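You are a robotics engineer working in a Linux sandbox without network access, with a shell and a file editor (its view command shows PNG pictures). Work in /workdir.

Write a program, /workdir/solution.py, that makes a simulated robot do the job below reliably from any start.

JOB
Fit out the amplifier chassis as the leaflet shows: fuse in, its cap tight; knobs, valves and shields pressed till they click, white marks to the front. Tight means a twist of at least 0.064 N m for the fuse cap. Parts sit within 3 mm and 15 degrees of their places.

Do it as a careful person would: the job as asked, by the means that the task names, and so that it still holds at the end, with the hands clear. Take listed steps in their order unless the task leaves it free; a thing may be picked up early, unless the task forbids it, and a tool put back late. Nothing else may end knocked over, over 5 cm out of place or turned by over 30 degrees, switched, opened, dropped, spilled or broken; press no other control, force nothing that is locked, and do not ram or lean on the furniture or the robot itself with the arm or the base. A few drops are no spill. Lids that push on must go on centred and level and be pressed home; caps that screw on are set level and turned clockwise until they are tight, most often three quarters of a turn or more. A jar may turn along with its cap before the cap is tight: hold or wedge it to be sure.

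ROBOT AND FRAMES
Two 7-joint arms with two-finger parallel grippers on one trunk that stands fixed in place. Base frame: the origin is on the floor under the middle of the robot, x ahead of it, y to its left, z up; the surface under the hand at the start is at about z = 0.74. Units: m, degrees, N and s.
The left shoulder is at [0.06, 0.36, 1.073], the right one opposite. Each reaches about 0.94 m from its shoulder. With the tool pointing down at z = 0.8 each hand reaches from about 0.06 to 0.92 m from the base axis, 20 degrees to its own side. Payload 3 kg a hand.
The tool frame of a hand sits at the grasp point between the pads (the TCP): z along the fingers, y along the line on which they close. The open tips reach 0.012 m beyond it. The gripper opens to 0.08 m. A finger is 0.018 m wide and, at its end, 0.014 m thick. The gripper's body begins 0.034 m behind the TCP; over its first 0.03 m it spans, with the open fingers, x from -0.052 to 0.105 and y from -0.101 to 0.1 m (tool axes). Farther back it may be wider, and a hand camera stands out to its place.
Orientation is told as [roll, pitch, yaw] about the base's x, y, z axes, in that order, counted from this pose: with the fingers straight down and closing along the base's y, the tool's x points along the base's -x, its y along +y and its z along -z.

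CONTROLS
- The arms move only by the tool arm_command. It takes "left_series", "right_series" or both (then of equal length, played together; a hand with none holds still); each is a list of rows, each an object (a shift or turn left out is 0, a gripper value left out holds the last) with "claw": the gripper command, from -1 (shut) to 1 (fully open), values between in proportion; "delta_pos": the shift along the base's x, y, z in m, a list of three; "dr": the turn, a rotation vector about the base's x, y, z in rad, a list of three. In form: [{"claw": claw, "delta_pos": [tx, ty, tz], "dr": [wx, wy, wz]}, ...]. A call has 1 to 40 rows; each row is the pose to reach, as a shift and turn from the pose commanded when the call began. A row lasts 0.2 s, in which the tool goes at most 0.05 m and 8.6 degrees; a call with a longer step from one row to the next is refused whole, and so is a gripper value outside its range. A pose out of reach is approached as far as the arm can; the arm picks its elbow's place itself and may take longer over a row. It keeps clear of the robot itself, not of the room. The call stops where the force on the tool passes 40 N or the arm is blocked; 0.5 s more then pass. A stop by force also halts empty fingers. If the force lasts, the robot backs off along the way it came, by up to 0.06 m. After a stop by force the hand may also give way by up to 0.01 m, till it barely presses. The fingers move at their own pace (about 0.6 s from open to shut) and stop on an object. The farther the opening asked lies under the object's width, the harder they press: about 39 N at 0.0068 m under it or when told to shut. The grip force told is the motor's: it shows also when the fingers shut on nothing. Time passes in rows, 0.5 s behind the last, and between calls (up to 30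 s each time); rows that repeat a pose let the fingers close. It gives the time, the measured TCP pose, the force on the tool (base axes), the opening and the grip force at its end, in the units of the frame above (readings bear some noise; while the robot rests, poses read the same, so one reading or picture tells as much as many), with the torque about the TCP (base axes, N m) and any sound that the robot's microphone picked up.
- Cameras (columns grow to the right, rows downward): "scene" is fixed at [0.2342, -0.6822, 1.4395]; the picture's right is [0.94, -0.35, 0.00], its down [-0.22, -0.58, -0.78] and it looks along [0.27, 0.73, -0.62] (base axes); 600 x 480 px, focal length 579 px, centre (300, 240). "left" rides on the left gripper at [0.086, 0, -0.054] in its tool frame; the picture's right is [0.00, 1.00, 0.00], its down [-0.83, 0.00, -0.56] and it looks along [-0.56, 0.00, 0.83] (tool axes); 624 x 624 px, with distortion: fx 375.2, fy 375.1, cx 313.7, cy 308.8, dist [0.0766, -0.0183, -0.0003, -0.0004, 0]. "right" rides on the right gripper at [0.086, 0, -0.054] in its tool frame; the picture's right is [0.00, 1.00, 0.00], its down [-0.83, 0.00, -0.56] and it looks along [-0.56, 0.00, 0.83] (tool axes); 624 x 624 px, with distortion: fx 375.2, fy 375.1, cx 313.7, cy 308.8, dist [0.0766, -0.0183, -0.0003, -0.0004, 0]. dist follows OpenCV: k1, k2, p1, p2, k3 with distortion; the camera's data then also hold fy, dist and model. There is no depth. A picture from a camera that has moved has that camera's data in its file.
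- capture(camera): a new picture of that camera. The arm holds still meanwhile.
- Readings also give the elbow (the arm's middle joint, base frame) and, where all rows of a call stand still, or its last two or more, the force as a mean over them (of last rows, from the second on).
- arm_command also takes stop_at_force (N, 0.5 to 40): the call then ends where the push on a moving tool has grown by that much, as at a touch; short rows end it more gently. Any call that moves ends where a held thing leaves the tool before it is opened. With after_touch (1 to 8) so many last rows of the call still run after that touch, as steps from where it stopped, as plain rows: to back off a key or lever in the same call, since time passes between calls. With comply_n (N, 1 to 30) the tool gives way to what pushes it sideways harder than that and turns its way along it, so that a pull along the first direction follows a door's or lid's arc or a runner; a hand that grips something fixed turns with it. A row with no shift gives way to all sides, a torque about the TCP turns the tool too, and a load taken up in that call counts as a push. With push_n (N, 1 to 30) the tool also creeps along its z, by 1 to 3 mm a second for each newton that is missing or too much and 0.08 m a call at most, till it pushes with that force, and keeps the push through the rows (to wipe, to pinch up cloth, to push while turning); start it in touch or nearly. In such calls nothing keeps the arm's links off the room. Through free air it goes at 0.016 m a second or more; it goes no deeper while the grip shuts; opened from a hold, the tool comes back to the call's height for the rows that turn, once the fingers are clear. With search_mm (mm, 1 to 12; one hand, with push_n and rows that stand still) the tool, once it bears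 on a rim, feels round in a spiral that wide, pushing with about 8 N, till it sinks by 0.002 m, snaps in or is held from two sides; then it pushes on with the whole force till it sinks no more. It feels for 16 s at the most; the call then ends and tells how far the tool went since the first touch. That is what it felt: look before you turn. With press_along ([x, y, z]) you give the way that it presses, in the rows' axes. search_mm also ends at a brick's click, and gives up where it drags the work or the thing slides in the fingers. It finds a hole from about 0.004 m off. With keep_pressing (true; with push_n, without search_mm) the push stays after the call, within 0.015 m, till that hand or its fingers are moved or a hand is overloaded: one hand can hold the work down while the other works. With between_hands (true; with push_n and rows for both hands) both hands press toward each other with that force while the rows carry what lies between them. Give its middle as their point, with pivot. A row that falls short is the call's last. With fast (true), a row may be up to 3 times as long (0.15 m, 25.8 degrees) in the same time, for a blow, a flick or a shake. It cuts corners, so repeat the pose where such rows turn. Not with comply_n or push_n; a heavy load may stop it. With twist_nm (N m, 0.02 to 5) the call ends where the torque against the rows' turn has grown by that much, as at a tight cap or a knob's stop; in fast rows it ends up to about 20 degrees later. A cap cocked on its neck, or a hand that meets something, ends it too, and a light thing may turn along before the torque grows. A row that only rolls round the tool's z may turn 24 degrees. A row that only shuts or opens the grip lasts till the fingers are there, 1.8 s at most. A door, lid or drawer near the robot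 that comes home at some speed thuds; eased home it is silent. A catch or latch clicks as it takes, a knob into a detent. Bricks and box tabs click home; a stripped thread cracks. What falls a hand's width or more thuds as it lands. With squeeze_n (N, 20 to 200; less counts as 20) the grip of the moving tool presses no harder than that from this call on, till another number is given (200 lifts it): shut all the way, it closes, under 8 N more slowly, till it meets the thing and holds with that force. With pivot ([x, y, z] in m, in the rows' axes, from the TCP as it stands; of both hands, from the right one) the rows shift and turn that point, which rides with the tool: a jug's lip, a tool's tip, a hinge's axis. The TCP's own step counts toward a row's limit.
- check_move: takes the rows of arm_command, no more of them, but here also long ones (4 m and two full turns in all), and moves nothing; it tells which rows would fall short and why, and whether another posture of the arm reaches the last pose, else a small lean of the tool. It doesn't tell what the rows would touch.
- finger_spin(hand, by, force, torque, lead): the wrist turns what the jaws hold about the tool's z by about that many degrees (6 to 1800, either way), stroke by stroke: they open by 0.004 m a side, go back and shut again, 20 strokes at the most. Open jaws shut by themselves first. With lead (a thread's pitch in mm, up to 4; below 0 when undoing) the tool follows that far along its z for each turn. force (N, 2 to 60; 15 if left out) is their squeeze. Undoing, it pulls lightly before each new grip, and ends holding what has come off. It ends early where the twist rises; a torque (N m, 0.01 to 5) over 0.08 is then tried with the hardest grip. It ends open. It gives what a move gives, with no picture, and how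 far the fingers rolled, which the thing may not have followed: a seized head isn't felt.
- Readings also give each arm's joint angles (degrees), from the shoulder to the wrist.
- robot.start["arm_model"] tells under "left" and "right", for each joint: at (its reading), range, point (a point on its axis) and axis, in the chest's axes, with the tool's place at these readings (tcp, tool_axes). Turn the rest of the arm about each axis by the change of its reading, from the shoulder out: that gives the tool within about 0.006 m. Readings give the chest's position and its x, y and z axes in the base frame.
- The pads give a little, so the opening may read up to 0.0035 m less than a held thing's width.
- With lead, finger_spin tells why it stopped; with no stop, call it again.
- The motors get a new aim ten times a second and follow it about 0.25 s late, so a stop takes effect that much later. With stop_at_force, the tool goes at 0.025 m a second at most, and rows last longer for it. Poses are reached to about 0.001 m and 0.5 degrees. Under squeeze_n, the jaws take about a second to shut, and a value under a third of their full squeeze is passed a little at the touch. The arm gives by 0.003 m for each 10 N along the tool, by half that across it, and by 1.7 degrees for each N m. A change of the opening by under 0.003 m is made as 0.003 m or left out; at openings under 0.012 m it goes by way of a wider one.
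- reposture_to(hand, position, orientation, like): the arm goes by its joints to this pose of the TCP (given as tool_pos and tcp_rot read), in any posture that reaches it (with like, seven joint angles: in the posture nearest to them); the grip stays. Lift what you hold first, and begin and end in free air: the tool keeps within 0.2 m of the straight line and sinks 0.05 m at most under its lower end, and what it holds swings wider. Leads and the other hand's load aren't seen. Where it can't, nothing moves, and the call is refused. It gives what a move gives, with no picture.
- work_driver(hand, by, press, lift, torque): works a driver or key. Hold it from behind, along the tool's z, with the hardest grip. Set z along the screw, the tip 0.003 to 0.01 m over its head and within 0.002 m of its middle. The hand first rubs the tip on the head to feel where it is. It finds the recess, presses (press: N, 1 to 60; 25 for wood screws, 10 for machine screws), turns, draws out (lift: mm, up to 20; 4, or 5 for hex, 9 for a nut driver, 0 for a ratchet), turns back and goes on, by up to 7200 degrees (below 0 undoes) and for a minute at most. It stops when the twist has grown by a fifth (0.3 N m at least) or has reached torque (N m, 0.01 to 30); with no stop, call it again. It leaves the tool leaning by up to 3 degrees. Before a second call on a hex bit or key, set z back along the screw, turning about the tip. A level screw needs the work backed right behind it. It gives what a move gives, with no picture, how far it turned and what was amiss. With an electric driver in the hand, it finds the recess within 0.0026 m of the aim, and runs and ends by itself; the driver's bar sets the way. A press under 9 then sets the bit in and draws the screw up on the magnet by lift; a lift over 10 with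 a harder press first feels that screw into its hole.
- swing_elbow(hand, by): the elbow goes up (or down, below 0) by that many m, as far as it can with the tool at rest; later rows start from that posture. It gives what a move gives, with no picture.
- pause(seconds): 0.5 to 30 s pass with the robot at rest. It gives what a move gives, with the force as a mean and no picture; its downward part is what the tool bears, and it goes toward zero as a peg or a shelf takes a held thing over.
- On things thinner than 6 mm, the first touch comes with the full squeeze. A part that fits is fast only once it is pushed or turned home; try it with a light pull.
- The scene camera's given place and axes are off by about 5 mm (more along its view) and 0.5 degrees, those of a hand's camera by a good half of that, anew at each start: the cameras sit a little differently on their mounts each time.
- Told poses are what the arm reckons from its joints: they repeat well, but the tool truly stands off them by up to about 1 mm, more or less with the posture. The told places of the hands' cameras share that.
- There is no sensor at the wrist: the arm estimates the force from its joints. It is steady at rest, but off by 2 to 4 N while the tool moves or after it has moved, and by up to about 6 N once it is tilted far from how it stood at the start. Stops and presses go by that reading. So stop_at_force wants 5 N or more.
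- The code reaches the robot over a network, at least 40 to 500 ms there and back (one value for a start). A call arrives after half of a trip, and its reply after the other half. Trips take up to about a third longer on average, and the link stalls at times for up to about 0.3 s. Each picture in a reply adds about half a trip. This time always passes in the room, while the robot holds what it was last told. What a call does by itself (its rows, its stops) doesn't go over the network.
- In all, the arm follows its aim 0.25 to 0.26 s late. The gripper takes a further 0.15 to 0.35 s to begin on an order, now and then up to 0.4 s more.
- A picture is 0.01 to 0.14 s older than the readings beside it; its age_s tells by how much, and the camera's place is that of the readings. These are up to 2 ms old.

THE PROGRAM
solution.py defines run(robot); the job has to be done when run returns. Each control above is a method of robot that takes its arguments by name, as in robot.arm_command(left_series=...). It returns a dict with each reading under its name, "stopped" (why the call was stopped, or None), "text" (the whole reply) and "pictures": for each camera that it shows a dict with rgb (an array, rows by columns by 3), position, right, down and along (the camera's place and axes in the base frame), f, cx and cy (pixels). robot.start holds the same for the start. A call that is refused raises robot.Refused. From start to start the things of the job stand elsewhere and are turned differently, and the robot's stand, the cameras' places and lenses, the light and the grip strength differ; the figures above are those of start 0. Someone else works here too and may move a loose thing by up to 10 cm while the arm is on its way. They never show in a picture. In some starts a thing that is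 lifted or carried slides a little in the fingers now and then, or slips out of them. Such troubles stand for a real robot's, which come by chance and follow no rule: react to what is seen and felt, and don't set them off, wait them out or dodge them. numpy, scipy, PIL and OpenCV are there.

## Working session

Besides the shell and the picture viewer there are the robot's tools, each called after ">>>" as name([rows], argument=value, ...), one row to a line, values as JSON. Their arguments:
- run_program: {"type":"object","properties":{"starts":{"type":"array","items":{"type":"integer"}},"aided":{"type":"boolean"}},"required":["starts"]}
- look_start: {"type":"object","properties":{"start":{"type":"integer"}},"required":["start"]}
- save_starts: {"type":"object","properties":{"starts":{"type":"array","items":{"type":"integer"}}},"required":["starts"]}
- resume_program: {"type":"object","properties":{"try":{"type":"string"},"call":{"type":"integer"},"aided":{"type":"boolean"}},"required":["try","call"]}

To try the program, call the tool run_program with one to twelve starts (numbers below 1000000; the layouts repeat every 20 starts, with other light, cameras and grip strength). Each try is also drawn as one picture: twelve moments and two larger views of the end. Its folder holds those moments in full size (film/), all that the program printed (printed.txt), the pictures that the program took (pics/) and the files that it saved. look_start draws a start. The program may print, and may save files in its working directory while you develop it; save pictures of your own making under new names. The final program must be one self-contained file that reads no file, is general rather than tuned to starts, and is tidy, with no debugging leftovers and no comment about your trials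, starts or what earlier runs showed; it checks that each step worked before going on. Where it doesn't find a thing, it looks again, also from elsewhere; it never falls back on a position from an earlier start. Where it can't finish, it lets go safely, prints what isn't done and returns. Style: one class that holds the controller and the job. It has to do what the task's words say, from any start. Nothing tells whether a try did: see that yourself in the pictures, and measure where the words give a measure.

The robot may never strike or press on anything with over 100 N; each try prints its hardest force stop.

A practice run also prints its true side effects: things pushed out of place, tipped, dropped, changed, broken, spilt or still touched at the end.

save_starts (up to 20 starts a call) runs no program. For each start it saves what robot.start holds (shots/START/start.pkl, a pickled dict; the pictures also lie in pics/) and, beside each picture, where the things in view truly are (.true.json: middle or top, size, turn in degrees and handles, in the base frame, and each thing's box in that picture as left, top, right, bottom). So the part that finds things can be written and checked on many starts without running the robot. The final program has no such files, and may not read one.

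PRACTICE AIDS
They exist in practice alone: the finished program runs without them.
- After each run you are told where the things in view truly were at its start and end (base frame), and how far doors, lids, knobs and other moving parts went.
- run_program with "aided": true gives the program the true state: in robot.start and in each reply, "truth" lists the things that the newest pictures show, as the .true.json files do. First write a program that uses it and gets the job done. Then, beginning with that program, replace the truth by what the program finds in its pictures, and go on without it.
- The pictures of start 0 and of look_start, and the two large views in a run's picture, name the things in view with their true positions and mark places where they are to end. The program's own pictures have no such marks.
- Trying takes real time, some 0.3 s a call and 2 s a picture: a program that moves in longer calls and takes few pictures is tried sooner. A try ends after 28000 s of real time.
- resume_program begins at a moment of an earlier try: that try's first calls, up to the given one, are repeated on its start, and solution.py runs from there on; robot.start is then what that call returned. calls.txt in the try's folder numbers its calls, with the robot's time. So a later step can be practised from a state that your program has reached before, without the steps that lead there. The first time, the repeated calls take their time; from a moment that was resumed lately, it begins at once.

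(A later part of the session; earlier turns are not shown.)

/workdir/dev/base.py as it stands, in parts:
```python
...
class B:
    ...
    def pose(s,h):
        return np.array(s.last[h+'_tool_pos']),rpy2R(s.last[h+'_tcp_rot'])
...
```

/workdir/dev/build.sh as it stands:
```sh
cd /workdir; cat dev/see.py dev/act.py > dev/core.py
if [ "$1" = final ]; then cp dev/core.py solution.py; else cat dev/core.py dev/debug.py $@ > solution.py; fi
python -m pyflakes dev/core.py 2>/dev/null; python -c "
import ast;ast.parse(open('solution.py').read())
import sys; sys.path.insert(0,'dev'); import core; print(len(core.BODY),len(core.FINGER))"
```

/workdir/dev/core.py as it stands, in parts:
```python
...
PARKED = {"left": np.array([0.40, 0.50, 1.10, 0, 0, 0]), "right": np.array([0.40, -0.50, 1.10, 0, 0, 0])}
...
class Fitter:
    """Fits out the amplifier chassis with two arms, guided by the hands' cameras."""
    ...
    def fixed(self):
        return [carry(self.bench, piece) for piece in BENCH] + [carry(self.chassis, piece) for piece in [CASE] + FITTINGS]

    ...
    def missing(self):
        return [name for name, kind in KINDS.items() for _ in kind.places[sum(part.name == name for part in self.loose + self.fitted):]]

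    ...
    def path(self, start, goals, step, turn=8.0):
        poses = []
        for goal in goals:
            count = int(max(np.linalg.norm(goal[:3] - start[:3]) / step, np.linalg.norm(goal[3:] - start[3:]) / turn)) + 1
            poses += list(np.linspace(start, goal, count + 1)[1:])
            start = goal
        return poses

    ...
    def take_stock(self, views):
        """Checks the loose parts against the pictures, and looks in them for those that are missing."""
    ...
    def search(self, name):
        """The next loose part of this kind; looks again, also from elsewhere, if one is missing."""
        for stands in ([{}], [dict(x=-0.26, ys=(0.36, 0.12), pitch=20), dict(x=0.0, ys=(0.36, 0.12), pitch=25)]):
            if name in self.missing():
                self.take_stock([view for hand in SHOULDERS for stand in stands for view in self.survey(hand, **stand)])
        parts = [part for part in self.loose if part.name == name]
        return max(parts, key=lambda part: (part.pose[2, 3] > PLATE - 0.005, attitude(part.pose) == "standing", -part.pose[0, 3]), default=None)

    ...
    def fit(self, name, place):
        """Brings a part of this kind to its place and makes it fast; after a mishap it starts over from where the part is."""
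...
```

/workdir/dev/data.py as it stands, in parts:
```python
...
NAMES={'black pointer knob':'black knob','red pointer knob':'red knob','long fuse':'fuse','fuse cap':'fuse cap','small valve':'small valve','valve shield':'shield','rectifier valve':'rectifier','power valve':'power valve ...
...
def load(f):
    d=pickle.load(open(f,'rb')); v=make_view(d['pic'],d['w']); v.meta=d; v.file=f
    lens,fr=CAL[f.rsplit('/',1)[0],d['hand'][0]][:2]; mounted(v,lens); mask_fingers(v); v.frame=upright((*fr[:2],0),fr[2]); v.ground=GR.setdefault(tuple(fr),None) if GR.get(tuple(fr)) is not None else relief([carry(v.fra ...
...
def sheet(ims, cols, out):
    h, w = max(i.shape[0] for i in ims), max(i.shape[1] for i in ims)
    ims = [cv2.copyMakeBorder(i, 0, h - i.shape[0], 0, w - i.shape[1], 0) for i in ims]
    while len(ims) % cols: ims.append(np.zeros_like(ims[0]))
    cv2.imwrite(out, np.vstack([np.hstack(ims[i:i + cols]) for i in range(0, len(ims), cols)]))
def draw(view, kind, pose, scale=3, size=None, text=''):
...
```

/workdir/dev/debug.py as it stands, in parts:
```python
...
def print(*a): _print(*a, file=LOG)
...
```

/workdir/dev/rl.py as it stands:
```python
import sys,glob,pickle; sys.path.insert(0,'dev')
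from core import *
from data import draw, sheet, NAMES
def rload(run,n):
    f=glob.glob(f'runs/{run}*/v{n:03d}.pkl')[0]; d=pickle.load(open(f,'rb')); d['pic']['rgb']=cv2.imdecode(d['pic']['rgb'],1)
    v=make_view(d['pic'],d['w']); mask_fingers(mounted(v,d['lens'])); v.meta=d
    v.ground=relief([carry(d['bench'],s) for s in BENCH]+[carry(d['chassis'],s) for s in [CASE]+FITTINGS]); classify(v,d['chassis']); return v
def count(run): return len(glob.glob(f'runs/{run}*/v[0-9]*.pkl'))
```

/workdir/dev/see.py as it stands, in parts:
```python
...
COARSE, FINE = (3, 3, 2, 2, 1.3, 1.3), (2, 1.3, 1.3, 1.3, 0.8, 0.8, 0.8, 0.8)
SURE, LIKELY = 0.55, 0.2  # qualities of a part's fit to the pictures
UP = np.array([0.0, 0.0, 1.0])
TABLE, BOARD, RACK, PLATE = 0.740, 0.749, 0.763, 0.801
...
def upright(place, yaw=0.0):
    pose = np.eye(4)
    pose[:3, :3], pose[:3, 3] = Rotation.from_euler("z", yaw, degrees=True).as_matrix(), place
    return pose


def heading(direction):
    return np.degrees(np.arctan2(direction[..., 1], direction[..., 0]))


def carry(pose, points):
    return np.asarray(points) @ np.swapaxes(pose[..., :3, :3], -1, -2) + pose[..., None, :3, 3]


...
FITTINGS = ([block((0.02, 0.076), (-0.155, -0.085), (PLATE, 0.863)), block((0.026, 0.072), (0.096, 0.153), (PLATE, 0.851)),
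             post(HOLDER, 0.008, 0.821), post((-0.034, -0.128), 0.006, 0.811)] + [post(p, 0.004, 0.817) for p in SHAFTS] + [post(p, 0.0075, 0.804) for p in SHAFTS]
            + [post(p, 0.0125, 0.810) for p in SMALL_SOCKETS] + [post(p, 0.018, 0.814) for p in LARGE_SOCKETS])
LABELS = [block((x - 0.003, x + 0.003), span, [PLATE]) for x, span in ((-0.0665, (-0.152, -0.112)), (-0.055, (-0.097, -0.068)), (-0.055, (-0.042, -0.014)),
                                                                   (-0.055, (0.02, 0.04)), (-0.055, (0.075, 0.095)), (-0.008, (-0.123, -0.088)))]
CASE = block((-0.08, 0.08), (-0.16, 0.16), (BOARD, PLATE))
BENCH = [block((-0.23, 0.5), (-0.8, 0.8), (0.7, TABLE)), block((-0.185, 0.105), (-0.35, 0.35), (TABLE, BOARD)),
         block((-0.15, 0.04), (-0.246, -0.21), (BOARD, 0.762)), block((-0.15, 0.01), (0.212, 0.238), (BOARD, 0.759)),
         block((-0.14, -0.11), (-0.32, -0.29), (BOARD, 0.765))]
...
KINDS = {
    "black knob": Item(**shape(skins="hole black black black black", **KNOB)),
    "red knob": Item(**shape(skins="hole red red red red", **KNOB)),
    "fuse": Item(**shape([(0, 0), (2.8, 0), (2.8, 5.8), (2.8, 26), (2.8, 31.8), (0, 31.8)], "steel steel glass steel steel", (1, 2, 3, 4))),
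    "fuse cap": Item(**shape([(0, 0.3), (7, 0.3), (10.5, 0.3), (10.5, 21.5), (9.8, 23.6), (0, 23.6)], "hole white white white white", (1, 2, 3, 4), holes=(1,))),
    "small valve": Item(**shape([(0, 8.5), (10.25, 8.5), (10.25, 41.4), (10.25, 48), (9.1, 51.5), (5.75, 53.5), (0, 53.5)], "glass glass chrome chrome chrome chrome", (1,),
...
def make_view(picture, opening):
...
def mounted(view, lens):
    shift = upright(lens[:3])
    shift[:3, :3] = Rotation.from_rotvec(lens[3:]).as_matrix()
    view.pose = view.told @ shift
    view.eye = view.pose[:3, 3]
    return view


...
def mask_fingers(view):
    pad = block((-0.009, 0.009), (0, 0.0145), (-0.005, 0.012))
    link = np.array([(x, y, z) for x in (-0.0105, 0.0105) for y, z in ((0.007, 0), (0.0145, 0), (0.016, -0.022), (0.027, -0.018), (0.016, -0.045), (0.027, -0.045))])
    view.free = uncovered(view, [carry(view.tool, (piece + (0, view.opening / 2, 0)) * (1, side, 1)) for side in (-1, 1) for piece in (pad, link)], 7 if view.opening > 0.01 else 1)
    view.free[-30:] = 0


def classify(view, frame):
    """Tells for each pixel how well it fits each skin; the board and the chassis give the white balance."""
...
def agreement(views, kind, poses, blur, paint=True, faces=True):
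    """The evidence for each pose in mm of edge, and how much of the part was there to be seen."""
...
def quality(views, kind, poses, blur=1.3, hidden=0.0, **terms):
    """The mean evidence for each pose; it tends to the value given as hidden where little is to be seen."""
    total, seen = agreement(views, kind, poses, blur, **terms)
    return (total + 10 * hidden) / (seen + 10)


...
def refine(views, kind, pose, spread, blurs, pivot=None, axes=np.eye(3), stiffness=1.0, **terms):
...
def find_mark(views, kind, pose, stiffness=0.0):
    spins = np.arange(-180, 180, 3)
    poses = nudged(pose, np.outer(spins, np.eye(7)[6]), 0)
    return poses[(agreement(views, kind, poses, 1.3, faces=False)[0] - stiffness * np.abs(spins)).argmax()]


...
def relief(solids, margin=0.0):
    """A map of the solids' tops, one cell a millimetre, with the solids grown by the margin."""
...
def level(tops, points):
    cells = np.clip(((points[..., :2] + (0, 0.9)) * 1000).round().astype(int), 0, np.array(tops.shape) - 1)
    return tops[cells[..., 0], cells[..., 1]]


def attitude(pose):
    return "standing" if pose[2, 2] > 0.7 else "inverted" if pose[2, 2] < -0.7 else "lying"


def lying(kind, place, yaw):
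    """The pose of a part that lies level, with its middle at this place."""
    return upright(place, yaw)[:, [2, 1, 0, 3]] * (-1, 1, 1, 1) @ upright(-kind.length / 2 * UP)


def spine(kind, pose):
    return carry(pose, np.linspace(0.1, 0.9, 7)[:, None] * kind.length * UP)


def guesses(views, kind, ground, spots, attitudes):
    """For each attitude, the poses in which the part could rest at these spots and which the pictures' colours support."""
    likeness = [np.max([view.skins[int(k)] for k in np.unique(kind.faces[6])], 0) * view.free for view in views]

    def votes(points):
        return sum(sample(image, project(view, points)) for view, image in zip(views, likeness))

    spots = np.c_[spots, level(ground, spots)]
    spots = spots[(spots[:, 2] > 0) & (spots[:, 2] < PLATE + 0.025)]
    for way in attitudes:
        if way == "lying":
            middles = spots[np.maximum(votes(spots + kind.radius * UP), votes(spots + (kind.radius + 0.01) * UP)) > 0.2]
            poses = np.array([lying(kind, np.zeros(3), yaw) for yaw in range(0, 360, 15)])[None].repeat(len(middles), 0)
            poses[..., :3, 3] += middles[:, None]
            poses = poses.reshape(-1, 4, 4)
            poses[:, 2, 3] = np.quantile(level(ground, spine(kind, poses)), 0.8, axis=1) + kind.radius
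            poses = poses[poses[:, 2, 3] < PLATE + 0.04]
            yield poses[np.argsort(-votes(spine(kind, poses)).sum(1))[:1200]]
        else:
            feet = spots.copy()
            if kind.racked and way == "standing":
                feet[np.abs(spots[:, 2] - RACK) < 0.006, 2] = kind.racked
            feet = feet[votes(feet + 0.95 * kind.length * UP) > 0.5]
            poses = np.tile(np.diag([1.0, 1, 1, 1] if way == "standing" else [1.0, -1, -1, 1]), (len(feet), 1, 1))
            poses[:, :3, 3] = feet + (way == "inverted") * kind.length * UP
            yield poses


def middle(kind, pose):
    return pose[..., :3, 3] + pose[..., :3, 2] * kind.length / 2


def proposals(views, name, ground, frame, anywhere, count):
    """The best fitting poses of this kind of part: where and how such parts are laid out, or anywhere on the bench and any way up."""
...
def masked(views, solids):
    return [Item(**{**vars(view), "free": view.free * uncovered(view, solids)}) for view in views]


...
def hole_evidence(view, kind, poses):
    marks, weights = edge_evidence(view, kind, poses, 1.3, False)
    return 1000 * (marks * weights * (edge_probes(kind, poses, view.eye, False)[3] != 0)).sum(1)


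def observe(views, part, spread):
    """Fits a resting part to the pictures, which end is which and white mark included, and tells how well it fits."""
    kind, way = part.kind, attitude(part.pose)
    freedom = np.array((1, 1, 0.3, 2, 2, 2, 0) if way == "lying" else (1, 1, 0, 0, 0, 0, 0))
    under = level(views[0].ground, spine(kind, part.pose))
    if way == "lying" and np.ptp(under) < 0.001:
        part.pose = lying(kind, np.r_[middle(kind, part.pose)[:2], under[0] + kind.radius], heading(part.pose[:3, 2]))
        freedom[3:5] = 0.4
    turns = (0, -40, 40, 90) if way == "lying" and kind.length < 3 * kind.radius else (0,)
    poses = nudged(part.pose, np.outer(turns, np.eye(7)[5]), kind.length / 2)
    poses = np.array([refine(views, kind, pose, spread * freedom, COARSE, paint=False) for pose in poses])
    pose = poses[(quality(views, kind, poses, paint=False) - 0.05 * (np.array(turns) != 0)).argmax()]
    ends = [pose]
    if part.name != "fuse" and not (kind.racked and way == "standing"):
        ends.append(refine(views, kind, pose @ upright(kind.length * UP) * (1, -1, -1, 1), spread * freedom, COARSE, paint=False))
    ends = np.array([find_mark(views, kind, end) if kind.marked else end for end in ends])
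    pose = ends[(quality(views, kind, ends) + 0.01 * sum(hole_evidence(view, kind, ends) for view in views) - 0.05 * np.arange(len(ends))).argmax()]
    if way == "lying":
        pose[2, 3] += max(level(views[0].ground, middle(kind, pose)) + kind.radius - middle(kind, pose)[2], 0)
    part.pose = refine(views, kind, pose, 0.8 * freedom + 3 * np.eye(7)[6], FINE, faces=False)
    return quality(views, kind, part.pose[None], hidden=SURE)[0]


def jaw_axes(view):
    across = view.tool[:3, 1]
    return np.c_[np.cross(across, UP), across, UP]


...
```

View /tmp/a.png

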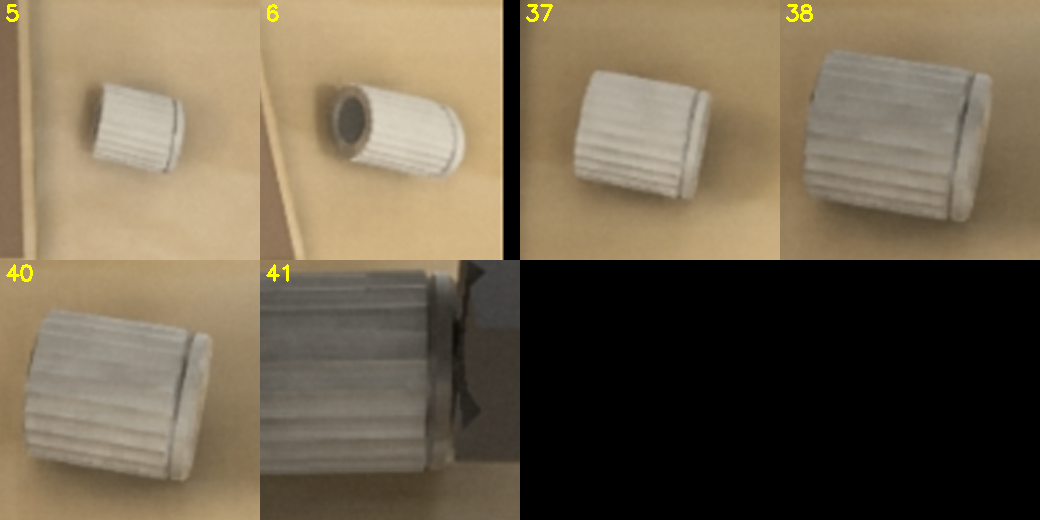

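View /tmp/b.png

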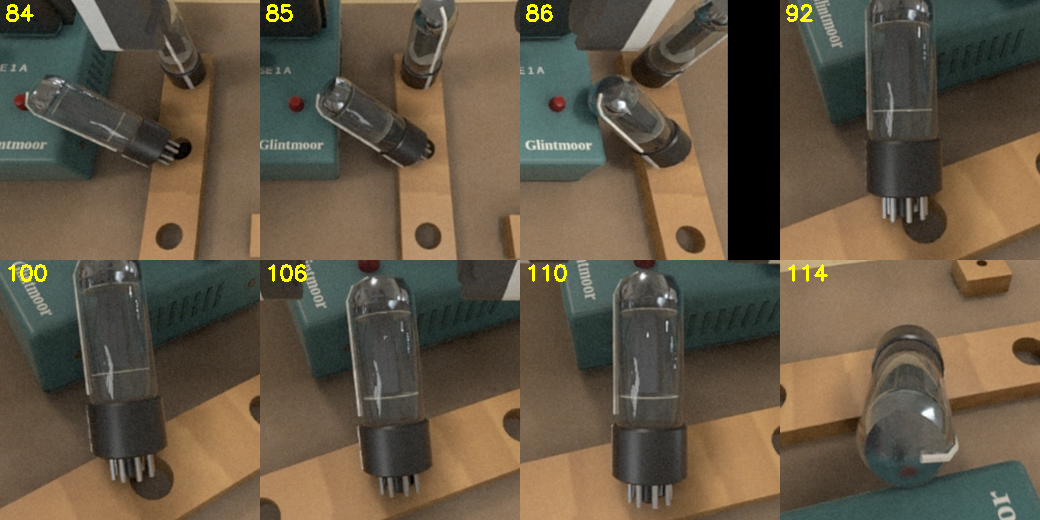

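```bash
cd /workdir; cat dev/data.py | head -60; cat > dev/q1.py <<'EOF'
from rl import *
run='038_start267'
last=rload(run,10).meta
views=[]
for n in range(10):
    v=rload(run,n); hand=v.meta['hand']
    lens={'left':None,'right':None}
    views.append(v)
# use the final lenses and frame
lens={}
for n in range(10,count(run)):
    d=pickle.load(open(glob.glob(f'runs/{run}*/v{n:03d}.pkl')[0],'rb')); lens.setdefault(d['hand'],d['lens'])
    if len(lens)==2: break
for v in views:
    mounted(v,lens[v.meta['hand']]); v.ground=relief([carry(last['bench'],s) for s in BENCH]+[carry(last['chassis'],s) for s in [CASE]+FITTINGS]); classify(v,last['chassis'])
k=KINDS['fuse cap']
cov=[carry(last['chassis'],p) for p in FITTINGS+LABELS]
for p in proposals(masked(views,cov),'fuse cap',views[0].ground,last['bench'],False,3):
    s,n=np.ravel(agreement(views,k,p.pose[None],1.3,paint=False))
    print(attitude(p.pose),np.round(middle(k,p.pose)*1000,1),round(heading(p.pose[:3,2])),round(s),round(n),round(s/n,2),round(s*s/n))
    q=observe(views,p,1); s,n=np.ravel(agreement(views,k,p.pose[None],1.3,paint=False)); print('    ->',attitude(p.pose),np.round(middle(k,p.pose)*1000,1),round(heading(p.pose[:3,2])),round(s),round(n),round(q,2))
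for yaw in (-103,77):
    p=Item(name='fuse cap',kind=k,pose=lying(k,np.array([0.494,-0.41,0.7505]),yaw))
    q=observe(views,p,1); s,n=np.ravel(agreement(views,k,p.pose[None],1.3,paint=False)); print('true ->',attitude(p.pose),np.round(middle(k,p.pose)*1000,1),round(heading(p.pose[:3,2])),round(s),round(n),round(q,2))
    for ns in ([37],[38],[37,38]):
        vs=[rload(run,n) for n in ns]; a=Item(**vars(p)); b=Item(name='fuse cap',kind=k,pose=upright((0.489,-0.407,0.74)))
        print(ns,'lying',round(observe(vs,a,1),2),'standing',round(observe(vs,b,2),2))
EOF
python dev/q1.py
```

```text
import sys,glob,pickle; sys.path.insert(0,'dev')
from see import *
np.set_printoptions(precision=2,suppress=True,linewidth=170)
NAMES={'black pointer knob':'black knob','red pointer knob':'red knob','long fuse':'fuse','fuse cap':'fuse cap','small valve':'small valve','valve shield':'shield','rectifier valve':'rectifier','power valve':'power valve'}
CAL={**{(r,h[0]):v for (r,h),v in pickle.load(open('dev/cal.pkl','rb')).items()},**pickle.load(open('dev/cal13.pkl','rb'))}
def load(f):
    d=pickle.load(open(f,'rb')); v=make_view(d['pic'],d['w']); v.meta=d; v.file=f
    lens,fr=CAL[f.rsplit('/',1)[0],d['hand'][0]][:2]; mounted(v,lens); mask_fingers(v); v.frame=upright((*fr[:2],0),fr[2]); v.ground=GR.setdefault(tuple(fr),None) if GR.get(tuple(fr)) is not None else relief([carry(v.frame,s) for s in BENCH+[CASE]+FITTINGS]); GR[tuple(fr)]=v.ground; return v
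GR={}
def truths(vs):
    out={}
    for v in vs:
        for t in v.meta['truth']:
            if t['name'] in NAMES:
                k=(t['name'],*np.round(np.array(t['centre'])/0.001).astype(int))
                if not any(k[0]==o[0] and np.abs(np.array(k[1:])-o[1:]).max()<6 for o in out): out[k]=dict(t,name=NAMES[t['name']])
    return list(out.values())
def sheet(ims, cols, out):
    h, w = max(i.shape[0] for i in ims), max(i.shape[1] for i in ims)
    ims = [cv2.copyMakeBorder(i, 0, h - i.shape[0], 0, w - i.shape[1], 0) for i in ims]
    while len(ims) % cols: ims.append(np.zeros_like(ims[0]))
    cv2.imwrite(out, np.vstack([np.hstack(ims[i:i + cols]) for i in range(0, len(ims), cols)]))
def draw(view, kind, pose, scale=3, size=None, text=''):
    p,t,w,sg=edge_probes(kind,pose[None],view.eye,True); px=project(view,p[0])
    c = (px.min(0) + px.max(0)) / 2
    if size is None: size = np.minimum(px.max(0) - px.min(0) + 24,400).astype(int)
    o = (c - np.array(size) / 2)
    M = np.array([[scale, 0, -o[0] * scale], [0, scale, -o[1] * scale]], np.float32)
    im = cv2.warpAffine((view.rgb / 255.) ** 0.7 * 255 * (0.6 + 0.4 * view.free[..., None]), M, (int(size[0] * scale), int(size[1] * scale)), flags=cv2.INTER_CUBIC).clip(0, 255).astype(np.uint8)
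    for p, ww, s in zip(px, w[0], sg[0]):
        if ww > 1e-4: cv2.circle(im, tuple(((p - o) * scale * 16).astype(int)), 16, (255, 0, 255) if s else (0, 255, 0), -1, cv2.LINE_AA, 4)
    im=im[::-1, ::-1, ::-1].copy(); cv2.putText(im,text,(3,12),0,0.4,(0,255,255),1); return im
def tpose(t): return upright((*t['centre'][:2],t['foot_top_z'][0]),t['yaw']-90)
standing [ 493.1 -406.6  751.8] -134 646 680 0.95 613
    -> standing [ 493.1 -406.3  751.8] -108 647 679 0.95
standing [ 500.  -109.   760.8] 152 111 1841 0.06 7
    -> standing [ 499.3 -109.   760.8] 113 110 1841 0.06
standing [503.9 198.2 770.8] 126 54 1036 0.05 3
    -> standing [503.9 197.4 770.8] 164 55 1045 0.06
lying [ 491.3 -410.7  750.8] -25 622 788 0.79 491
    -> lying [ 493.4 -409.4  750.3] -104 799 780 1.02
true -> lying [ 493.5 -409.4  750.4] -103 799 782 1.02
[37] lying 1.11 standing 0.73
[38] lying 0.99 standing 0.5
[37, 38] lying 1.09 standing 0.6
true -> lying [ 493.4 -409.5  750.3] -104 801 780 1.02
[37] lying 1.11 standing 0.73
[38] lying 0.99 standing 0.5
[37, 38] lying 1.09 standing 0.6
```

```bash
cd /workdir; cat dev/drops.py | head -50; cat dev/ly.py | head -30; cat dev/st.py | head -40; python - <<'EOF'
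import sys; sys.path.insert(0,'dev')
from rl import *
for t in rload('038_start264',85).meta['truth']:
    if 'power' in t['name']: print(t)
EOF
ls runs | sed 's/_start.*//' | uniq -c | tail -22 | tr '\n' ' '; df -h /workdir | tail -1
```

```text
# ---- practice only: let parts fall while they are carried
import zlib
DROP = dict(step=-1, chosen=None, done=set())
@patch("fit")
def _(self, old, name, place):
    if DROP["chosen"] is None:
        DROP["rng"] = np.random.default_rng(zlib.crc32(self.robot.start["pictures"]["left"]["rgb"].tobytes()))
        r = DROP["rng"]; DROP["chosen"] = {int(r.integers(0, 4)), int(r.integers(4, 6)), int(r.integers(6, 9)), int(r.integers(9, 12)), int(r.integers(12, 15))}
    DROP["step"] += 1
    old(name, place)
    return True
@patch("send")
def _(self, old, hand, poses, opening=None, **o):
    if self.held and self.opening[hand] == 0 and DROP["step"] in DROP["chosen"] - DROP["done"] and len(poses) > 3 and not o and opening is None:
        DROP["done"].add(DROP["step"]); k = int(DROP["rng"].integers(2, len(poses)))
        old(hand, poses[:k]); at = self.aim[hand].copy()
        old(hand, [at], self.width(hand) + 0.012); old(hand, [at], 0.0)
        rel = (np.linalg.inv(self.chassis) @ matrix(at) @ self.grip)[:3, 3] * 1000
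        SUMMARY.append(f"DROP{DROP['step']} {np.round(rel)}"); print("   DROP", rel)
        return False
    return old(hand, poses, opening, **o)
QUIET += ["slid", "heard", "not seated"]
from rl import *
import importlib.util
sp=importlib.util.spec_from_file_location('old','/tmp/core_old.py'); old=importlib.util.module_from_spec(sp); sp.loader.exec_module(old)
np.set_printoptions(precision=1,suppress=True,linewidth=170)
for run in sorted(sum([glob.glob(f'runs/{a}*') for a in sys.argv[1:]],[])):
    run=run.split('/')[1]
    for n in range(count(run)):
        d=pickle.load(open(f'runs/{run}/v{n:03d}.pkl','rb'))
        if d['held'] or d['w']>0.07: continue
        for name,pose in d['loose']:
            k=KINDS[name]
            if attitude(pose)!='lying': continue
            P=np.array(d['pic']['position']); 
            told=np.eye(4); told[:3,:3]=np.array([d['pic'][a] for a in ('right','down','along')]).T; told[:3,3]=P
            if np.linalg.norm(((told@np.linalg.inv(MOUNT))[:3,3]-middle(k,pose))[:2])>0.04: continue
            T=[t for t in d['truth'] if NAMES.get(t['name'])==name and t['tilt']>45]
            if not T: continue
            t=T[0]; v=rload(run,n); out=[]
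            for f in (old.observe,observe):
                p=Item(name=name,kind=k,pose=pose.copy()); q=f([v],p,2)
                out.append(f"q {q:.2f} err {(middle(k,p.pose)-t['centre'])*1000} tilt {np.degrees(np.arccos(p.pose[2,2]))-t['tilt']:.0f} hd {wrap(heading(p.pose[:3,2])-t['yaw']-90):.0f}")
            print(run[:3],run[-3:],n,name[:6],f"T{t['tilt']}",' | '.join(out))
from rl import *
np.set_printoptions(precision=3,suppress=True,linewidth=170)
class R:
    start={h+k:v for h in SHOULDERS for k,v in (("_tool_pos",PARKED[h][:3]),("_tcp_rot",np.zeros(3)),("_joint angles",np.zeros(7)))}
def state(run,n):
    d=pickle.load(open(glob.glob(f'runs/{run}*/v{n:03d}.pkl')[0],'rb')); me=Fitter(R); me.chassis,me.bench=d['chassis'],d['bench']
    me.loose=[Item(name=a,kind=KINDS[a],pose=b) for a,b in d['loose']]; me.fitted=[Item(name=a,kind=KINDS[a],pose=b) for a,b in d['fitted']]
    me.reachable=lambda *a:True; return me
def rel(me,p): return (np.linalg.inv(me.chassis)@np.r_[middle(p.kind,p.pose),1])[:3]*1000
{'name': 'power valve', 'centre': [0.655, -0.308, 0.8], 'size': [0.033, 0.031, 0.099], 'yaw': -70.0, 'tilt': 0, 'foot_top_z': [0.751, 0.85]}
{'name': 'power valve', 'centre': [0.591, -0.268, 0.798], 'size': [0.033, 0.031, 0.099], 'yaw': -129.0, 'tilt': 54, 'foot_top_z': [0.753, 0.843]}
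      1 017       1 018       1 019       1 020       1 021       1 022       1 023       2 024       1 025       1 026       1 027       6 028       5 029       6 030       6 031       6 032       6 033       6 034       6 035       8 036       1 037       6 038 /dev/vda        252G  9.9G   72G  13% /
```

```bash
cd /workdir; cp dev/core.py /tmp/core_old.py; cp dev/see.py dev/see_038.py; cp dev/act.py dev/act_038.py; grep -n "lying(" dev/*.py | grep -v "_0[0-9][0-9].py\|core.py" | cut -c1-150
python - <<'EOF'
s=open('dev/see.py').read()
a=s.index('def lying(kind, place, yaw):'); b=s.index('def spine(')
s=s[:a]+'''def lying(kind, ground, spots, yaw):
    """The poses in which the part comes to rest on its side, level or leaning, with its middle over these spots."""
    slopes, (r, h) = np.arange(-50, 51, 10), kind.sides[:2, ::2] - [[0], [kind.length / 2]]
    c, s = np.cos(np.radians(slopes))[:, None], np.sin(np.radians(slopes))[:, None]
    heights = (level(ground, spots[:, None, None] + (h * c + r * s)[..., None] * upright(UP, yaw)[:3, 0]) - h * s + r * c).max(-1)
    poses = np.tile(np.eye(4), (len(spots), 1, 1))
    poses[:, :3, :3] = Rotation.from_euler("yz", [(90 - slope, yaw) for slope in slopes], degrees=True).as_matrix()[heights.argmin(1)]
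    poses[:, :3, 3] = np.c_[spots[:, :2], heights.min(1)]
    return poses @ upright(-kind.length / 2 * UP)


'''+s[b:]
a=s.index('            middles = spots[np.maximum('); b=s.index('            poses = poses[poses[:, 2, 3] < PLATE + 0.04]')
s=s[:a]+'''            middles = spots[np.max([votes(spots + (kind.radius + kind.length * k / 10) * UP) for k in range(4)], 0) > 0.2]
            poses = np.concatenate([lying(kind, ground, middles, yaw) for yaw in range(0, 360, 15)])
'''+s[b:]
a=s.index('def observe('); b=s.index('def jaw_axes(')
s=s[:a]+'''def freedom(kind, pose, ground):
    """How far a part that rests like this may shift, lean and spin in a fit."""
    if attitude(pose) != "lying":
        return np.array((1, 1, 0, 0, 0, 0, 0))
    return np.array((1, 1, 0.3, 0.4, 0.4, 2, 0) if np.ptp(level(ground, spine(kind, pose))) < 0.001 else (1, 1, 1, 2, 2, 2, 0))


def rivals(kind, pose, ground):
    """The poses worth trying for a part seen like this, the likeliest first; a squat part looks much the same standing and lying."""
    spot, prone = middle(kind, pose), attitude(pose) == "lying"
    poses = [lying(kind, ground, spot[None], heading(pose[:3, 2]) + turn)[0] for turn in (0, 45, 90, 135)]
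    poses.insert(int(prone), pose)
    return poses + [upright(np.r_[spot[:2], level(ground, spot)])] * int(prone) if kind.length < 3 * kind.radius else poses[:1 + prone]


def observe(views, part, spread):
    """Fits a resting part to the pictures, which end is which and white mark included, and tells how well it fits."""
    kind, ground = part.kind, views[0].ground
    poses = np.array([refine(views, kind, pose, spread * freedom(kind, pose, ground), COARSE, paint=False) for pose in rivals(kind, part.pose, ground)])
    pose = poses[(quality(views, kind, poses, paint=False) - 0.05 * (np.arange(len(poses)) > 0)).argmax()]
    ends, way, play = [pose], attitude(pose), freedom(kind, pose, ground)
    if part.name != "fuse" and not (kind.racked and way == "standing"):
        ends.append(refine(views, kind, pose @ upright(kind.length * UP) * (1, -1, -1, 1), spread * play, COARSE, paint=False))
    ends = np.array([find_mark(views, kind, end) if kind.marked else end for end in ends])
    pose = ends[(quality(views, kind, ends) + 0.01 * sum(hole_evidence(view, kind, ends) for view in views) - 0.05 * np.arange(len(ends))).argmax()]
    if way == "lying":
        pose[2, 3] += max(level(ground, middle(kind, pose)) + kind.radius - middle(kind, pose)[2], 0)
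    part.pose = refine(views, kind, pose, 0.8 * play + 3 * np.eye(7)[6], FINE, faces=False)
    return quality(views, kind, part.pose[None], hidden=SURE)[0]


'''+s[b:]
open('dev/see.py','w').write(s)
EOF
sh dev/build.sh
cat > dev/rs.py <<'EOF'
# rs.py old|new RUNGLOB... : replays the re-surveys (6 pictures) of stored runs and compares what is found with the truth
import sys,glob,pickle,time,importlib.util,re; sys.path.insert(0,'dev')
import numpy as np, cv2
sp=importlib.util.spec_from_file_location('m',{'old':'/tmp/core_old.py','new':'dev/core.py'}[sys.argv[1]]); m=importlib.util.module_from_spec(sp); sp.loader.exec_module(m)
from data import NAMES
np.set_printoptions(precision=0,suppress=True,linewidth=170)
class R: start={h+k:v for h in m.SHOULDERS for k,v in (("_tool_pos",m.PARKED[h][:3]),("_tcp_rot",np.zeros(3)),("_joint angles",np.zeros(7)))}
for run in sorted(sum([glob.glob(f'runs/{a}*') for a in sys.argv[2:]],[])):
    log=open(run+'/log.txt').read().split('\n'); last=-1; groups=[]; n=0
    for l in log:
        if l.startswith('    picture'): last=int(l.split()[1])
        if l.startswith('  stock') and last>12: groups.append(last)
    seen=set()
    for g in groups:
        ds=[pickle.load(open(f'{run}/v{n:03d}.pkl','rb')) for n in range(g-5,g+1)]
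        if ds[0]['hand']!='left' or ds[2]['hand']!='left' or ds[3]['hand']!='right': continue
        me=m.Fitter(R); d=ds[-1]; me.chassis,me.bench=d['chassis'],d['bench']
        me.loose=[m.Item(name=a,kind=m.KINDS[a],pose=b) for a,b in d['loose']]; me.fitted=[m.Item(name=a,kind=m.KINDS[a],pose=b) for a,b in d['fitted']]
        T={(t['name'],*np.round(np.array(t['centre'])*200).astype(int)):t for x in ds for t in x['truth'] if t['name'] in NAMES}
        miss=me.missing(); key=(tuple(miss),len(me.fitted),tuple(sorted(k for k in T if NAMES[k[0]] in miss)))
        if key[:2] in seen: continue
        seen.add(key[:2]); vs=[]
        for x in ds:
            x['pic']['rgb']=cv2.imdecode(x['pic']['rgb'],1); v=m.make_view(x['pic'],x['w']); m.mask_fingers(m.mounted(v,x['lens'])); v.ground=m.relief(me.fixed()); m.classify(v,me.chassis); vs.append(v)
        before=[id(p) for p in me.loose]; t0=time.time(); me.take_stock(vs); out=[]
        for p in me.loose:
            c=m.middle(p.kind,p.pose); ts=[t for t in T.values() if NAMES[t['name']]==p.name]; tilt=np.degrees(np.arccos(np.clip(p.pose[2,2],-1,1)))
            t=min(ts,key=lambda t:np.linalg.norm(c-t['centre'])) if ts else dict(centre=c+1,tilt=0)
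            e=(c-t['centre'])*1000
            if id(p) not in before or np.abs(e).max()>3.5 or abs(tilt-t['tilt'])>10: out.append(f"{p.name[:6]}{'' if id(p) not in before else '(kept)'} e{e} {tilt:.0f}/{t['tilt']}"+(' BAD' if np.abs(e).max()>4.5 or (abs(tilt-t['tilt'])>12 and p.name!='fuse') else ''))
        print(run[5:8],run[-3:],g,f"{time.time()-t0:.0f}s",'; '.join(out),'MISSING '+str(me.missing()) if me.missing() else '',flush=True)
EOF
(python dev/rs.py old 038 036 033 032 > /tmp/rs_old.txt 2>&1 &) ; timeout 560 python dev/rs.py new 038 > /tmp/rs_new.txt 2>&1; cat /tmp/rs_new.txt | cut -c1-200
```

```text
dev/mc.py:22:        if lie: p=lying(part.kind,q+part.kind.radius*UP,rng.uniform(0,360))
dev/mc.py:52:        part.pose=lying(part.kind,UP,hd); part.pose[:3,3]=me.seat((rng.uniform(-.185,.08),-.35-d) if side else (-.185-d,rng.uniform(-.35,
dev/p1.py:18:            if t['tilt']>45: p=lying(k,np.array(t['centre']),head)
dev/q1.py:23:    p=Item(name='fuse cap',kind=k,pose=lying(k,np.array([0.494,-0.41,0.7505]),yaw))
dev/s2.py:7:        p=lying(t['yaw']-90+dh); p[:3,3]=np.array(t['centre'])-p[:3,2]*k.length/2
dev/see.py:343:def lying(kind, place, yaw):
dev/see.py:364:            poses = np.array([lying(kind, np.zeros(3), yaw) for yaw in range(0, 360, 15)])[None].repeat(len(middles), 0)
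dev/see.py:437:        part.pose = lying(kind, np.r_[middle(kind, part.pose)[:2], under[0] + kind.radius], heading(part.pose[:3, 2]))
1125 168
038 264 86 12s power  e[ -0.  -4. -11.] 40/54 BAD 
038 264 99 11s power  e[ 3.  5. -9.] 40/54 BAD 
038 267 51 22s fuse c e[-1.  1.  1.] 90/90 
038 268 71 9s shield e[ 1. -2. -1.] 89/90 
```

```bash
cd /workdir; cat > dev/q2.py <<'EOF'
from rl import *
np.set_printoptions(precision=1,suppress=True,linewidth=170)
run='038_start264'; vs=[rload(run,n) for n in range(81,87)]; d=vs[-1].meta; k=KINDS['power valve']; g=vs[0].ground
def show(tag,pose): print(tag,middle(k,pose)*1000,round(np.degrees(np.arccos(pose[2,2]))),round(heading(pose[:3,2])),np.ravel(agreement(vs,k,pose[None],1.3,paint=False)))
for yaw in (60,70,75,80):
    p=lying(k,g,np.array([[0.591,-0.268,0]]),yaw)[0]; show('rest',p)
    q=refine(vs,k,p,(2,2,2,6,6,6,0),(2,2,2,1.3,1.3,1.3),paint=False,stiffness=3); show('   ',q)
mv=masked(vs,[carry(d['chassis'],p) for p in FITTINGS+LABELS]+[carry(b,KINDS[a].hull) for a,b in d['loose']+d['fitted']])
for p in proposals(mv,'power valve',g,d['bench'],True,3): show('prop',p.pose)
for p in proposals(mv,'power valve',g,d['bench'],False,3): show('prop0',p.pose)
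ims=[draw(v,k,q,scale=2) for v in vs[3:]]; sheet(ims,3,'/tmp/v.png')
EOF
python dev/q2.py
```

```text
rest [ 591.  -268.   787.4] 40 60 [1468.9 3499. ]
    [ 592.8 -269.2  795.1] 57 70 [2578.7 3840.6]
rest [ 591.  -268.   788.8] 40 70 [1636.4 3438.8]
    [ 592.9 -268.7  795.7] 57 69 [2656.8 3873.3]
rest [ 591.  -268.   788.8] 40 75 [1702.1 3404.9]
    [ 593.1 -271.5  792.8] 54 70 [2559.7 3717.2]
rest [ 591.  -268.   788.8] 40 80 [1639.5 3342.2]
    [ 592.4 -269.2  796.6] 55 70 [2665.1 3730.4]
prop [ 586.9 -247.4  798.5] 0 138 [ 522.  2103.1]
prop [ 575.5 -283.7  798.5] 0 115 [ 197.5 2280.1]
prop [ 698.4 -151.9  850.5] 0 -154 [ 248.3 1705.7]
prop [ 591.1 -271.7  787.4] 40 75 [1954.5 3359.8]
prop [ 595.8 -251.1  811.2] 114 -116 [1251.7 4208.6]
prop [ 616.7 -248.7  777.5] 67 -140 [1242.4 2258.8]
prop [ 591.4 -254.7  798.5] 180 112 [ 944.7 2547.6]
prop [ 568.  -286.6  798.5] 180 170 [  93.4 2417.3]
prop [404.8 -59.1 789.5] 180 -44 [ 180.  1726.8]
```

```bash
cd /workdir; cat >> dev/q2.py <<'EOF'
slopes,(r,h)=np.arange(-50,56,5),k.sides[:2,::2]-[[0],[k.length/2]]
c,s=np.cos(np.radians(slopes))[:,None],np.sin(np.radians(slopes))[:,None]
for y in (-0.264,-0.268,-0.272):
    spots=np.array([[0.591,y,0]]); print(y,((level(g,spots[:,None,None]+(h*c+r*s)[...,None]*upright(UP,70)[:3,0])-h*s+r*c).max(-1)*1000)[0,12:],slopes[12:])
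bad=[p for p in proposals(mv,'power valve',g,d['bench'],True,3)][3].pose
for sp in ((1,1,1,2,2,2,0),(2,2,2,5,5,5,0),(3,3,3,6,6,6,0)):
    for bl in (COARSE,COARSE[:4]*2+COARSE[4:]):
        q=refine(vs,k,bad,sp,bl,paint=False); show(str(sp),q); show('   again',refine(vs,k,q,sp,bl,paint=False))
EOF
python dev/q2.py | tail -15; cat /tmp/rs_old.txt | cut -c1-170
```

```text
-0.264 [811.5 809.2 806.9 804.5 802.  799.6 797.1 794.7 792.4 790.1] [10 15 20 25 30 35 40 45 50 55]
-0.268 [810.7 808.  805.3 802.5 799.7 796.9 794.2 791.5 788.8 788.3] [10 15 20 25 30 35 40 45 50 55]
-0.272 [809.9 806.9 803.7 800.6 797.4 795.9 797.7 788.2 787.4 788.3] [10 15 20 25 30 35 40 45 50 55]
(1, 1, 1, 2, 2, 2, 0) [ 591.  -273.6  791.5] 50 76 [2303.1 3522.8]
   again [ 592.1 -272.   794.3] 50 72 [2494.5 3535.1]
(1, 1, 1, 2, 2, 2, 0) [ 590.5 -273.9  792. ] 47 77 [2323.8 3452.6]
   again [ 590.1 -271.7  796.2] 48 76 [2519.2 3443.1]
(2, 2, 2, 5, 5, 5, 0) [ 593.5 -272.2  791.4] 55 68 [2501.8 3807.8]
   again [ 592.3 -268.4  796.8] 55 70 [2709.7 3749.9]
(2, 2, 2, 5, 5, 5, 0) [ 593.4 -271.8  791.7] 55 69 [2537.1 3770.1]
   again [ 593.1 -271.1  793.4] 54 70 [2603.2 3730.4]
(3, 3, 3, 6, 6, 6, 0) [ 592.4 -268.5  796.3] 58 69 [2676.4 3865.4]
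   again [ 592.5 -268.4  796.2] 57 69 [2678.2 3862.3]
(3, 3, 3, 6, 6, 6, 0) [ 592.1 -268.5  797.2] 56 70 [2723.5 3773.1]
   again [ 591.3 -268.   798.3] 54 71 [2778.2 3701.3]
032 225 25 18s black  e[-0. -0.  0.] 0/0; black  e[-1. -0.  0.] 0/0 
032 225 55 16s fuse c e[-1.  0. -0.] 0/0 
032 225 80 6s small  e[-1. -1. -0.] 0/0 
032 225 102 9s shield e[-1. -1.  0.] 0/0 
032 225 126 1s power  e[-0.  1. -0.] 0/0 
032 230 40 17s red kn e[-1.  1. -2.] 0/0 
032 230 60 15s fuse c e[ 0. -0.  0.] 89/88 
032 230 80 18s small  e[-0. -6. -1.] 90/90 BAD 
```

```bash
cd /workdir; cat > dev/q3.py <<'EOF'
from rl import *
import core
np.set_printoptions(precision=0,suppress=True,linewidth=170)
run='038_start264'; k=KINDS['power valve']; rng=np.random.default_rng(1)
old=core.freedom
V={n:rload(run,n) for n in (92,93,100,101,106,107,110,111,114,121,122,132,133)}
for fr in ((1,1,1,2,2,2,0),(1.5,1.5,1.5,3,3,3,0),(2,2,2,5,5,5,0)):
    core.freedom=lambda *a:np.array(fr); print(fr)
    for a,b in ((92,93),(100,101),(106,107),(110,111),(121,122),(132,133)):
        t=[t for t in V[a].meta['truth'] if 'power' in t['name'] and t['tilt']>30][0]
        pose=np.eye(4); pose[:3,:3]=Rotation.from_euler('yz',(t['tilt']+rng.normal(0,4),70 if a<106 else 77),degrees=True).as_matrix(); pose[:3,3]=np.array(t['centre'])+rng.normal(0,0.002,3)-pose[:3,2]*k.length/2
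        p=Item(name='power valve',kind=k,pose=pose); out=f"{(middle(k,p.pose)-t['centre'])*1000}"
        for vs,sp in (([V[a]],3),([V[b]],1),([V[a],V[b]],1)):
            q=observe(vs,p,sp); out+=f" | {q:.2f} {(middle(k,p.pose)-t['centre'])*1000} {np.degrees(np.arccos(p.pose[2,2]))-t['tilt']:.0f}"
        print('  ',a,out)
EOF
python dev/q3.py
```

```text
(1, 1, 1, 2, 2, 2, 0)
   92 [ 2.  1. -3.] | 0.64 [ 2.  1. -2.] 2 | 0.68 [ 0.  2. -2.] 1 | 0.66 [ 0.  2. -3.] 1
   100 [ 1. -1.  1.] | 0.67 [ 2.  1. -3.] 3 | 0.60 [ 1.  1. -1.] -1 | 0.71 [ 0.  3. -2.] -1
   106 [1. 0. 1.] | 0.73 [  0.   3. -15.] 49 | 0.82 [ 1.  6. -5.] -14 | 0.81 [ 0.  6. -6.] -5
   110 [-0. -1.  1.] | 0.73 [ -0.   5. -13.] 44 | 0.72 [ 0.  5. -8.] -15 | 0.76 [ 0.  5. -6.] -2
   121 [-1. -2. -1.] | 0.58 [ -1.  -0. -21.] 27 | 0.68 [ -0.   1. -23.] 21 | 0.69 [ -1.   1. -21.] 17
   132 [-1.  3.  2.] | 0.62 [-1. -3. -6.] 2 | 0.57 [-1. -6. -7.] 62 | 0.62 [-2. -5. -8.] 66
(1.5, 1.5, 1.5, 3, 3, 3, 0)
   92 [-4. -0. -1.] | 0.63 [ 1. -0. -0.] 6 | 0.67 [ 0.  1. -2.] 1 | 0.66 [ 0.  2. -3.] 1
   100 [ 0.  4. -2.] | 0.75 [  0.   1. -18.] 64 | 0.59 [  3.   5. -17.] 56 | 0.60 [  4.   5. -16.] 53
   106 [4. 1. 1.] | 0.73 [1. 0. 0.] 5 | 0.83 [ 0.  2. -0.] 4 | 0.83 [-0.  3. -3.] 2
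   110 [-3.  0.  0.] | 0.69 [  2.   5. -20.] 26 | 0.74 [ 1.  5. -4.] -4 | 0.64 [ 0.  4. -6.] 67
   121 [-1. -0. -2.] | 0.61 [ -1.   1. -21.] 18 | 0.67 [ -1.   2. -17.] 14 | 0.68 [ -0.   2. -15.] 11
   132 [ 0.  0. -1.] | 0.61 [-2. -3. -8.] 4 | 0.53 [-2. -7. -9.] 62 | 0.61 [-2. -6. -9.] 65
(2, 2, 2, 5, 5, 5, 0)
   92 [ 2.  1. -2.] | 0.64 [ 2.  2. -3.] 3 | 0.62 [ 1.  5. -6.] 1 | 0.64 [ 1.  5. -6.] 2
   100 [-1.  2. -2.] | 0.56 [  2.   5. -11.] 4 | 0.69 [ 1.  4. -4.] 1 | 0.75 [ 1.  4. -5.] 1
   106 [-0. -2. -1.] | 0.87 [ 0.  5. -6.] 2 | 0.83 [ 1.  6. -4.] -5 | 0.79 [ 1.  3. -4.] 2
   110 [ 1. -2. -2.] | 0.79 [-0.  3. -5.] 3 | 0.76 [ 0.  3. -3.] 1 | 0.76 [-0.  2. -2.] 5
   121 [-1.  0.  2.] | 0.63 [ -1.   1. -22.] 16 | 0.68 [ -1.   2. -19.] 14 | 0.63 [ -1.   2. -14.] 11
   132 [ 1.  2. -1.] | 0.60 [ -2.  -3. -11.] 7 | 0.52 [-2. -7. -9.] 62 | 0.61 [-2. -6. -9.] 65
```

```bash
cd /workdir; python - <<'EOF'
import re,glob
for f in sorted(glob.glob('runs/03[2-8]*/log.txt')+glob.glob('runs/02[89]*/log.txt')):
    for st in re.split(r'(?m)^(?===)',open(f).read())[1:]:
        seq=[]
        for l in st.split('\n'):
            m=re.search(r'(observe x\d+|plan|took).*?(power valve|rectifier|small valve) rel .*?tilt ([\d.]+) mark (-?\d+) \| err \[(.*?)\] true tilt (\d+)',l)
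            if m and 40<int(m[6])<140 and m[2] in st[:20]:
                e=[round(float(x)) for x in m[5].split()]
                if m[1]!='plan': seq.append(f"{m[1].replace('observe ','')}:{float(m[3]):.0f}/{m[6]},{m[4]},z{e[2]}")
        if seq and '038_start264' not in f: print(f[5:8],f[-11:-8],st[3:8],' '.join(seq)[:330])
EOF
cat /tmp/rs_old.txt | cut -c1-170
```

```text
028 182 power x6:96/96,2,z0 x1:97/96,1,z-1 x1:96/96,1,z-1 x2:96/96,1,z-1 took:96/96,1,z0 x1:90/91,-21,z0 x1:92/91,-21,z-1 x2:91/91,-21,z-1 took:92/90,-22,z0
032 230 small x6:90/90,89,z-1
032 230 recti x6:91/93,89,z1 x1:90/93,88,z0 x1:91/93,88,z1 x2:91/93,87,z0 x6:91/93,90,z1 x1:90/93,88,z1 x1:91/93,88,z1 x2:91/93,88,z0 x6:0/93,-34,z26 x1:0/93,65,z26 x6:0/93,-39,z26 x1:0/93,-100,z26 x6:0/93,-42,z26 x1:0/93,-78,z26 x6:72/93,-10,z70 x1:40/93,90,z72 x6:73/93,-8,z70 x1:36/93,-67,z72
032 232 power x6:89/91,175,z0 x1:87/91,176,z1 x1:91/91,175,z0 x2:92/91,176,z1 x1:88/91,176,z1 x1:91/91,176,z1 x2:91/91,176,z1 took:92/91,175,z0 x1:91/91,-180,z1 x1:87/91,-1,z0 x2:88/91,0,z0 x1:91/91,-180,z0 x1:91/91,-179,z0 x2:91/91,-179,z0 x1:91/91,179,z0 x1:87/91,-4,z1 x2:92/91,-179,z1 took:92/91,-179,z1
032 235 power x1:0/91,-158,z34 x6:90/91,180,z0 x1:90/91,-2,z1 x1:88/91,-5,z2 x2:90/91,-3,z2 x1:89/91,-1,z1 x1:91/91,-2,z2 x2:91/91,-2,z1 took:92/91,-2,z1 x1:90/91,60,z0 x1:90/91,60,z0 x2:90/91,60,z0 took:91/91,60,z-1 x1:0/90,96,z34 x6:89/90,-21,z1
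032 235 power x1:92/90,-21,z0 x1:92/90,-20,z1 x2:92/90,-20,z0 took:90/90,-21,z1 x1:90/91,58,z0 x1:93/91,58,z0 x2:90/91,58,z0 took:92/91,58,z-1
032 238 small x6:90/90,91,z-1
033 233 small x6:77/77,-12,z-1
033 233 small x1:74/77,-11,z-2 x1:75/77,-12,z-2 x2:77/77,-12,z-2 took:78/76,-12,z-2
033 238 recti x6:90/97,78,z-1 x1:92/97,78,z-2 x1:91/97,75,z-2 x2:91/97,77,z-2 took:94/97,77,z-2 x1:94/93,141,z1 x1:91/93,141,z0 x2:92/93,141,z0 x1:91/93,141,z1 x1:91/93,141,z0 x2:92/93,141,z1 took:90/93,141,z0
036 261 recti x6:91/94,-18,z-1 x1:90/94,-18,z-1 x1:91/94,-18,z0 x2:90/94,-18,z-1 took:94/94,-18,z0 x1:90/93,77,z0 x1:90/93,77,z0 x2:89/93,77,z0 x1:90/93,77,z0 x1:90/93,77,z0 x2:90/93,77,z0 took:94/93,77,z2
032 225 25 18s black  e[-0. -0.  0.] 0/0; black  e[-1. -0.  0.] 0/0 
032 225 55 16s fuse c e[-1.  0. -0.] 0/0 
032 225 80 6s small  e[-1. -1. -0.] 0/0 
032 225 102 9s shield e[-1. -1.  0.] 0/0 
032 225 126 1s power  e[-0.  1. -0.] 0/0 
032 230 40 17s red kn e[-1.  1. -2.] 0/0 
032 230 60 15s fuse c e[ 0. -0.  0.] 89/88 
032 230 80 18s small  e[-0. -6. -1.] 90/90 BAD 
032 230 97 12s small (kept) e[-0. -6.  0.] 90/90 BAD; shield e[ 1. -0.  1.] 0/0 
032 230 110 17s small (kept) e[-0. -7. -0.] 90/90 BAD; rectif e[-2.  0.  1.] 91/93 
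032 232 29 15s black  e[1. 0. 0.] 180/180 
032 232 75 16s fuse c e[ 0. -1.  1.] 90/90; black  e[ 1. -0.  0.] 180/180 
032 232 99 19s fuse c e[1. 0. 0.] 90/90 
032 232 134 19s small  e[ 1.  0. -0.] 0/0 
```

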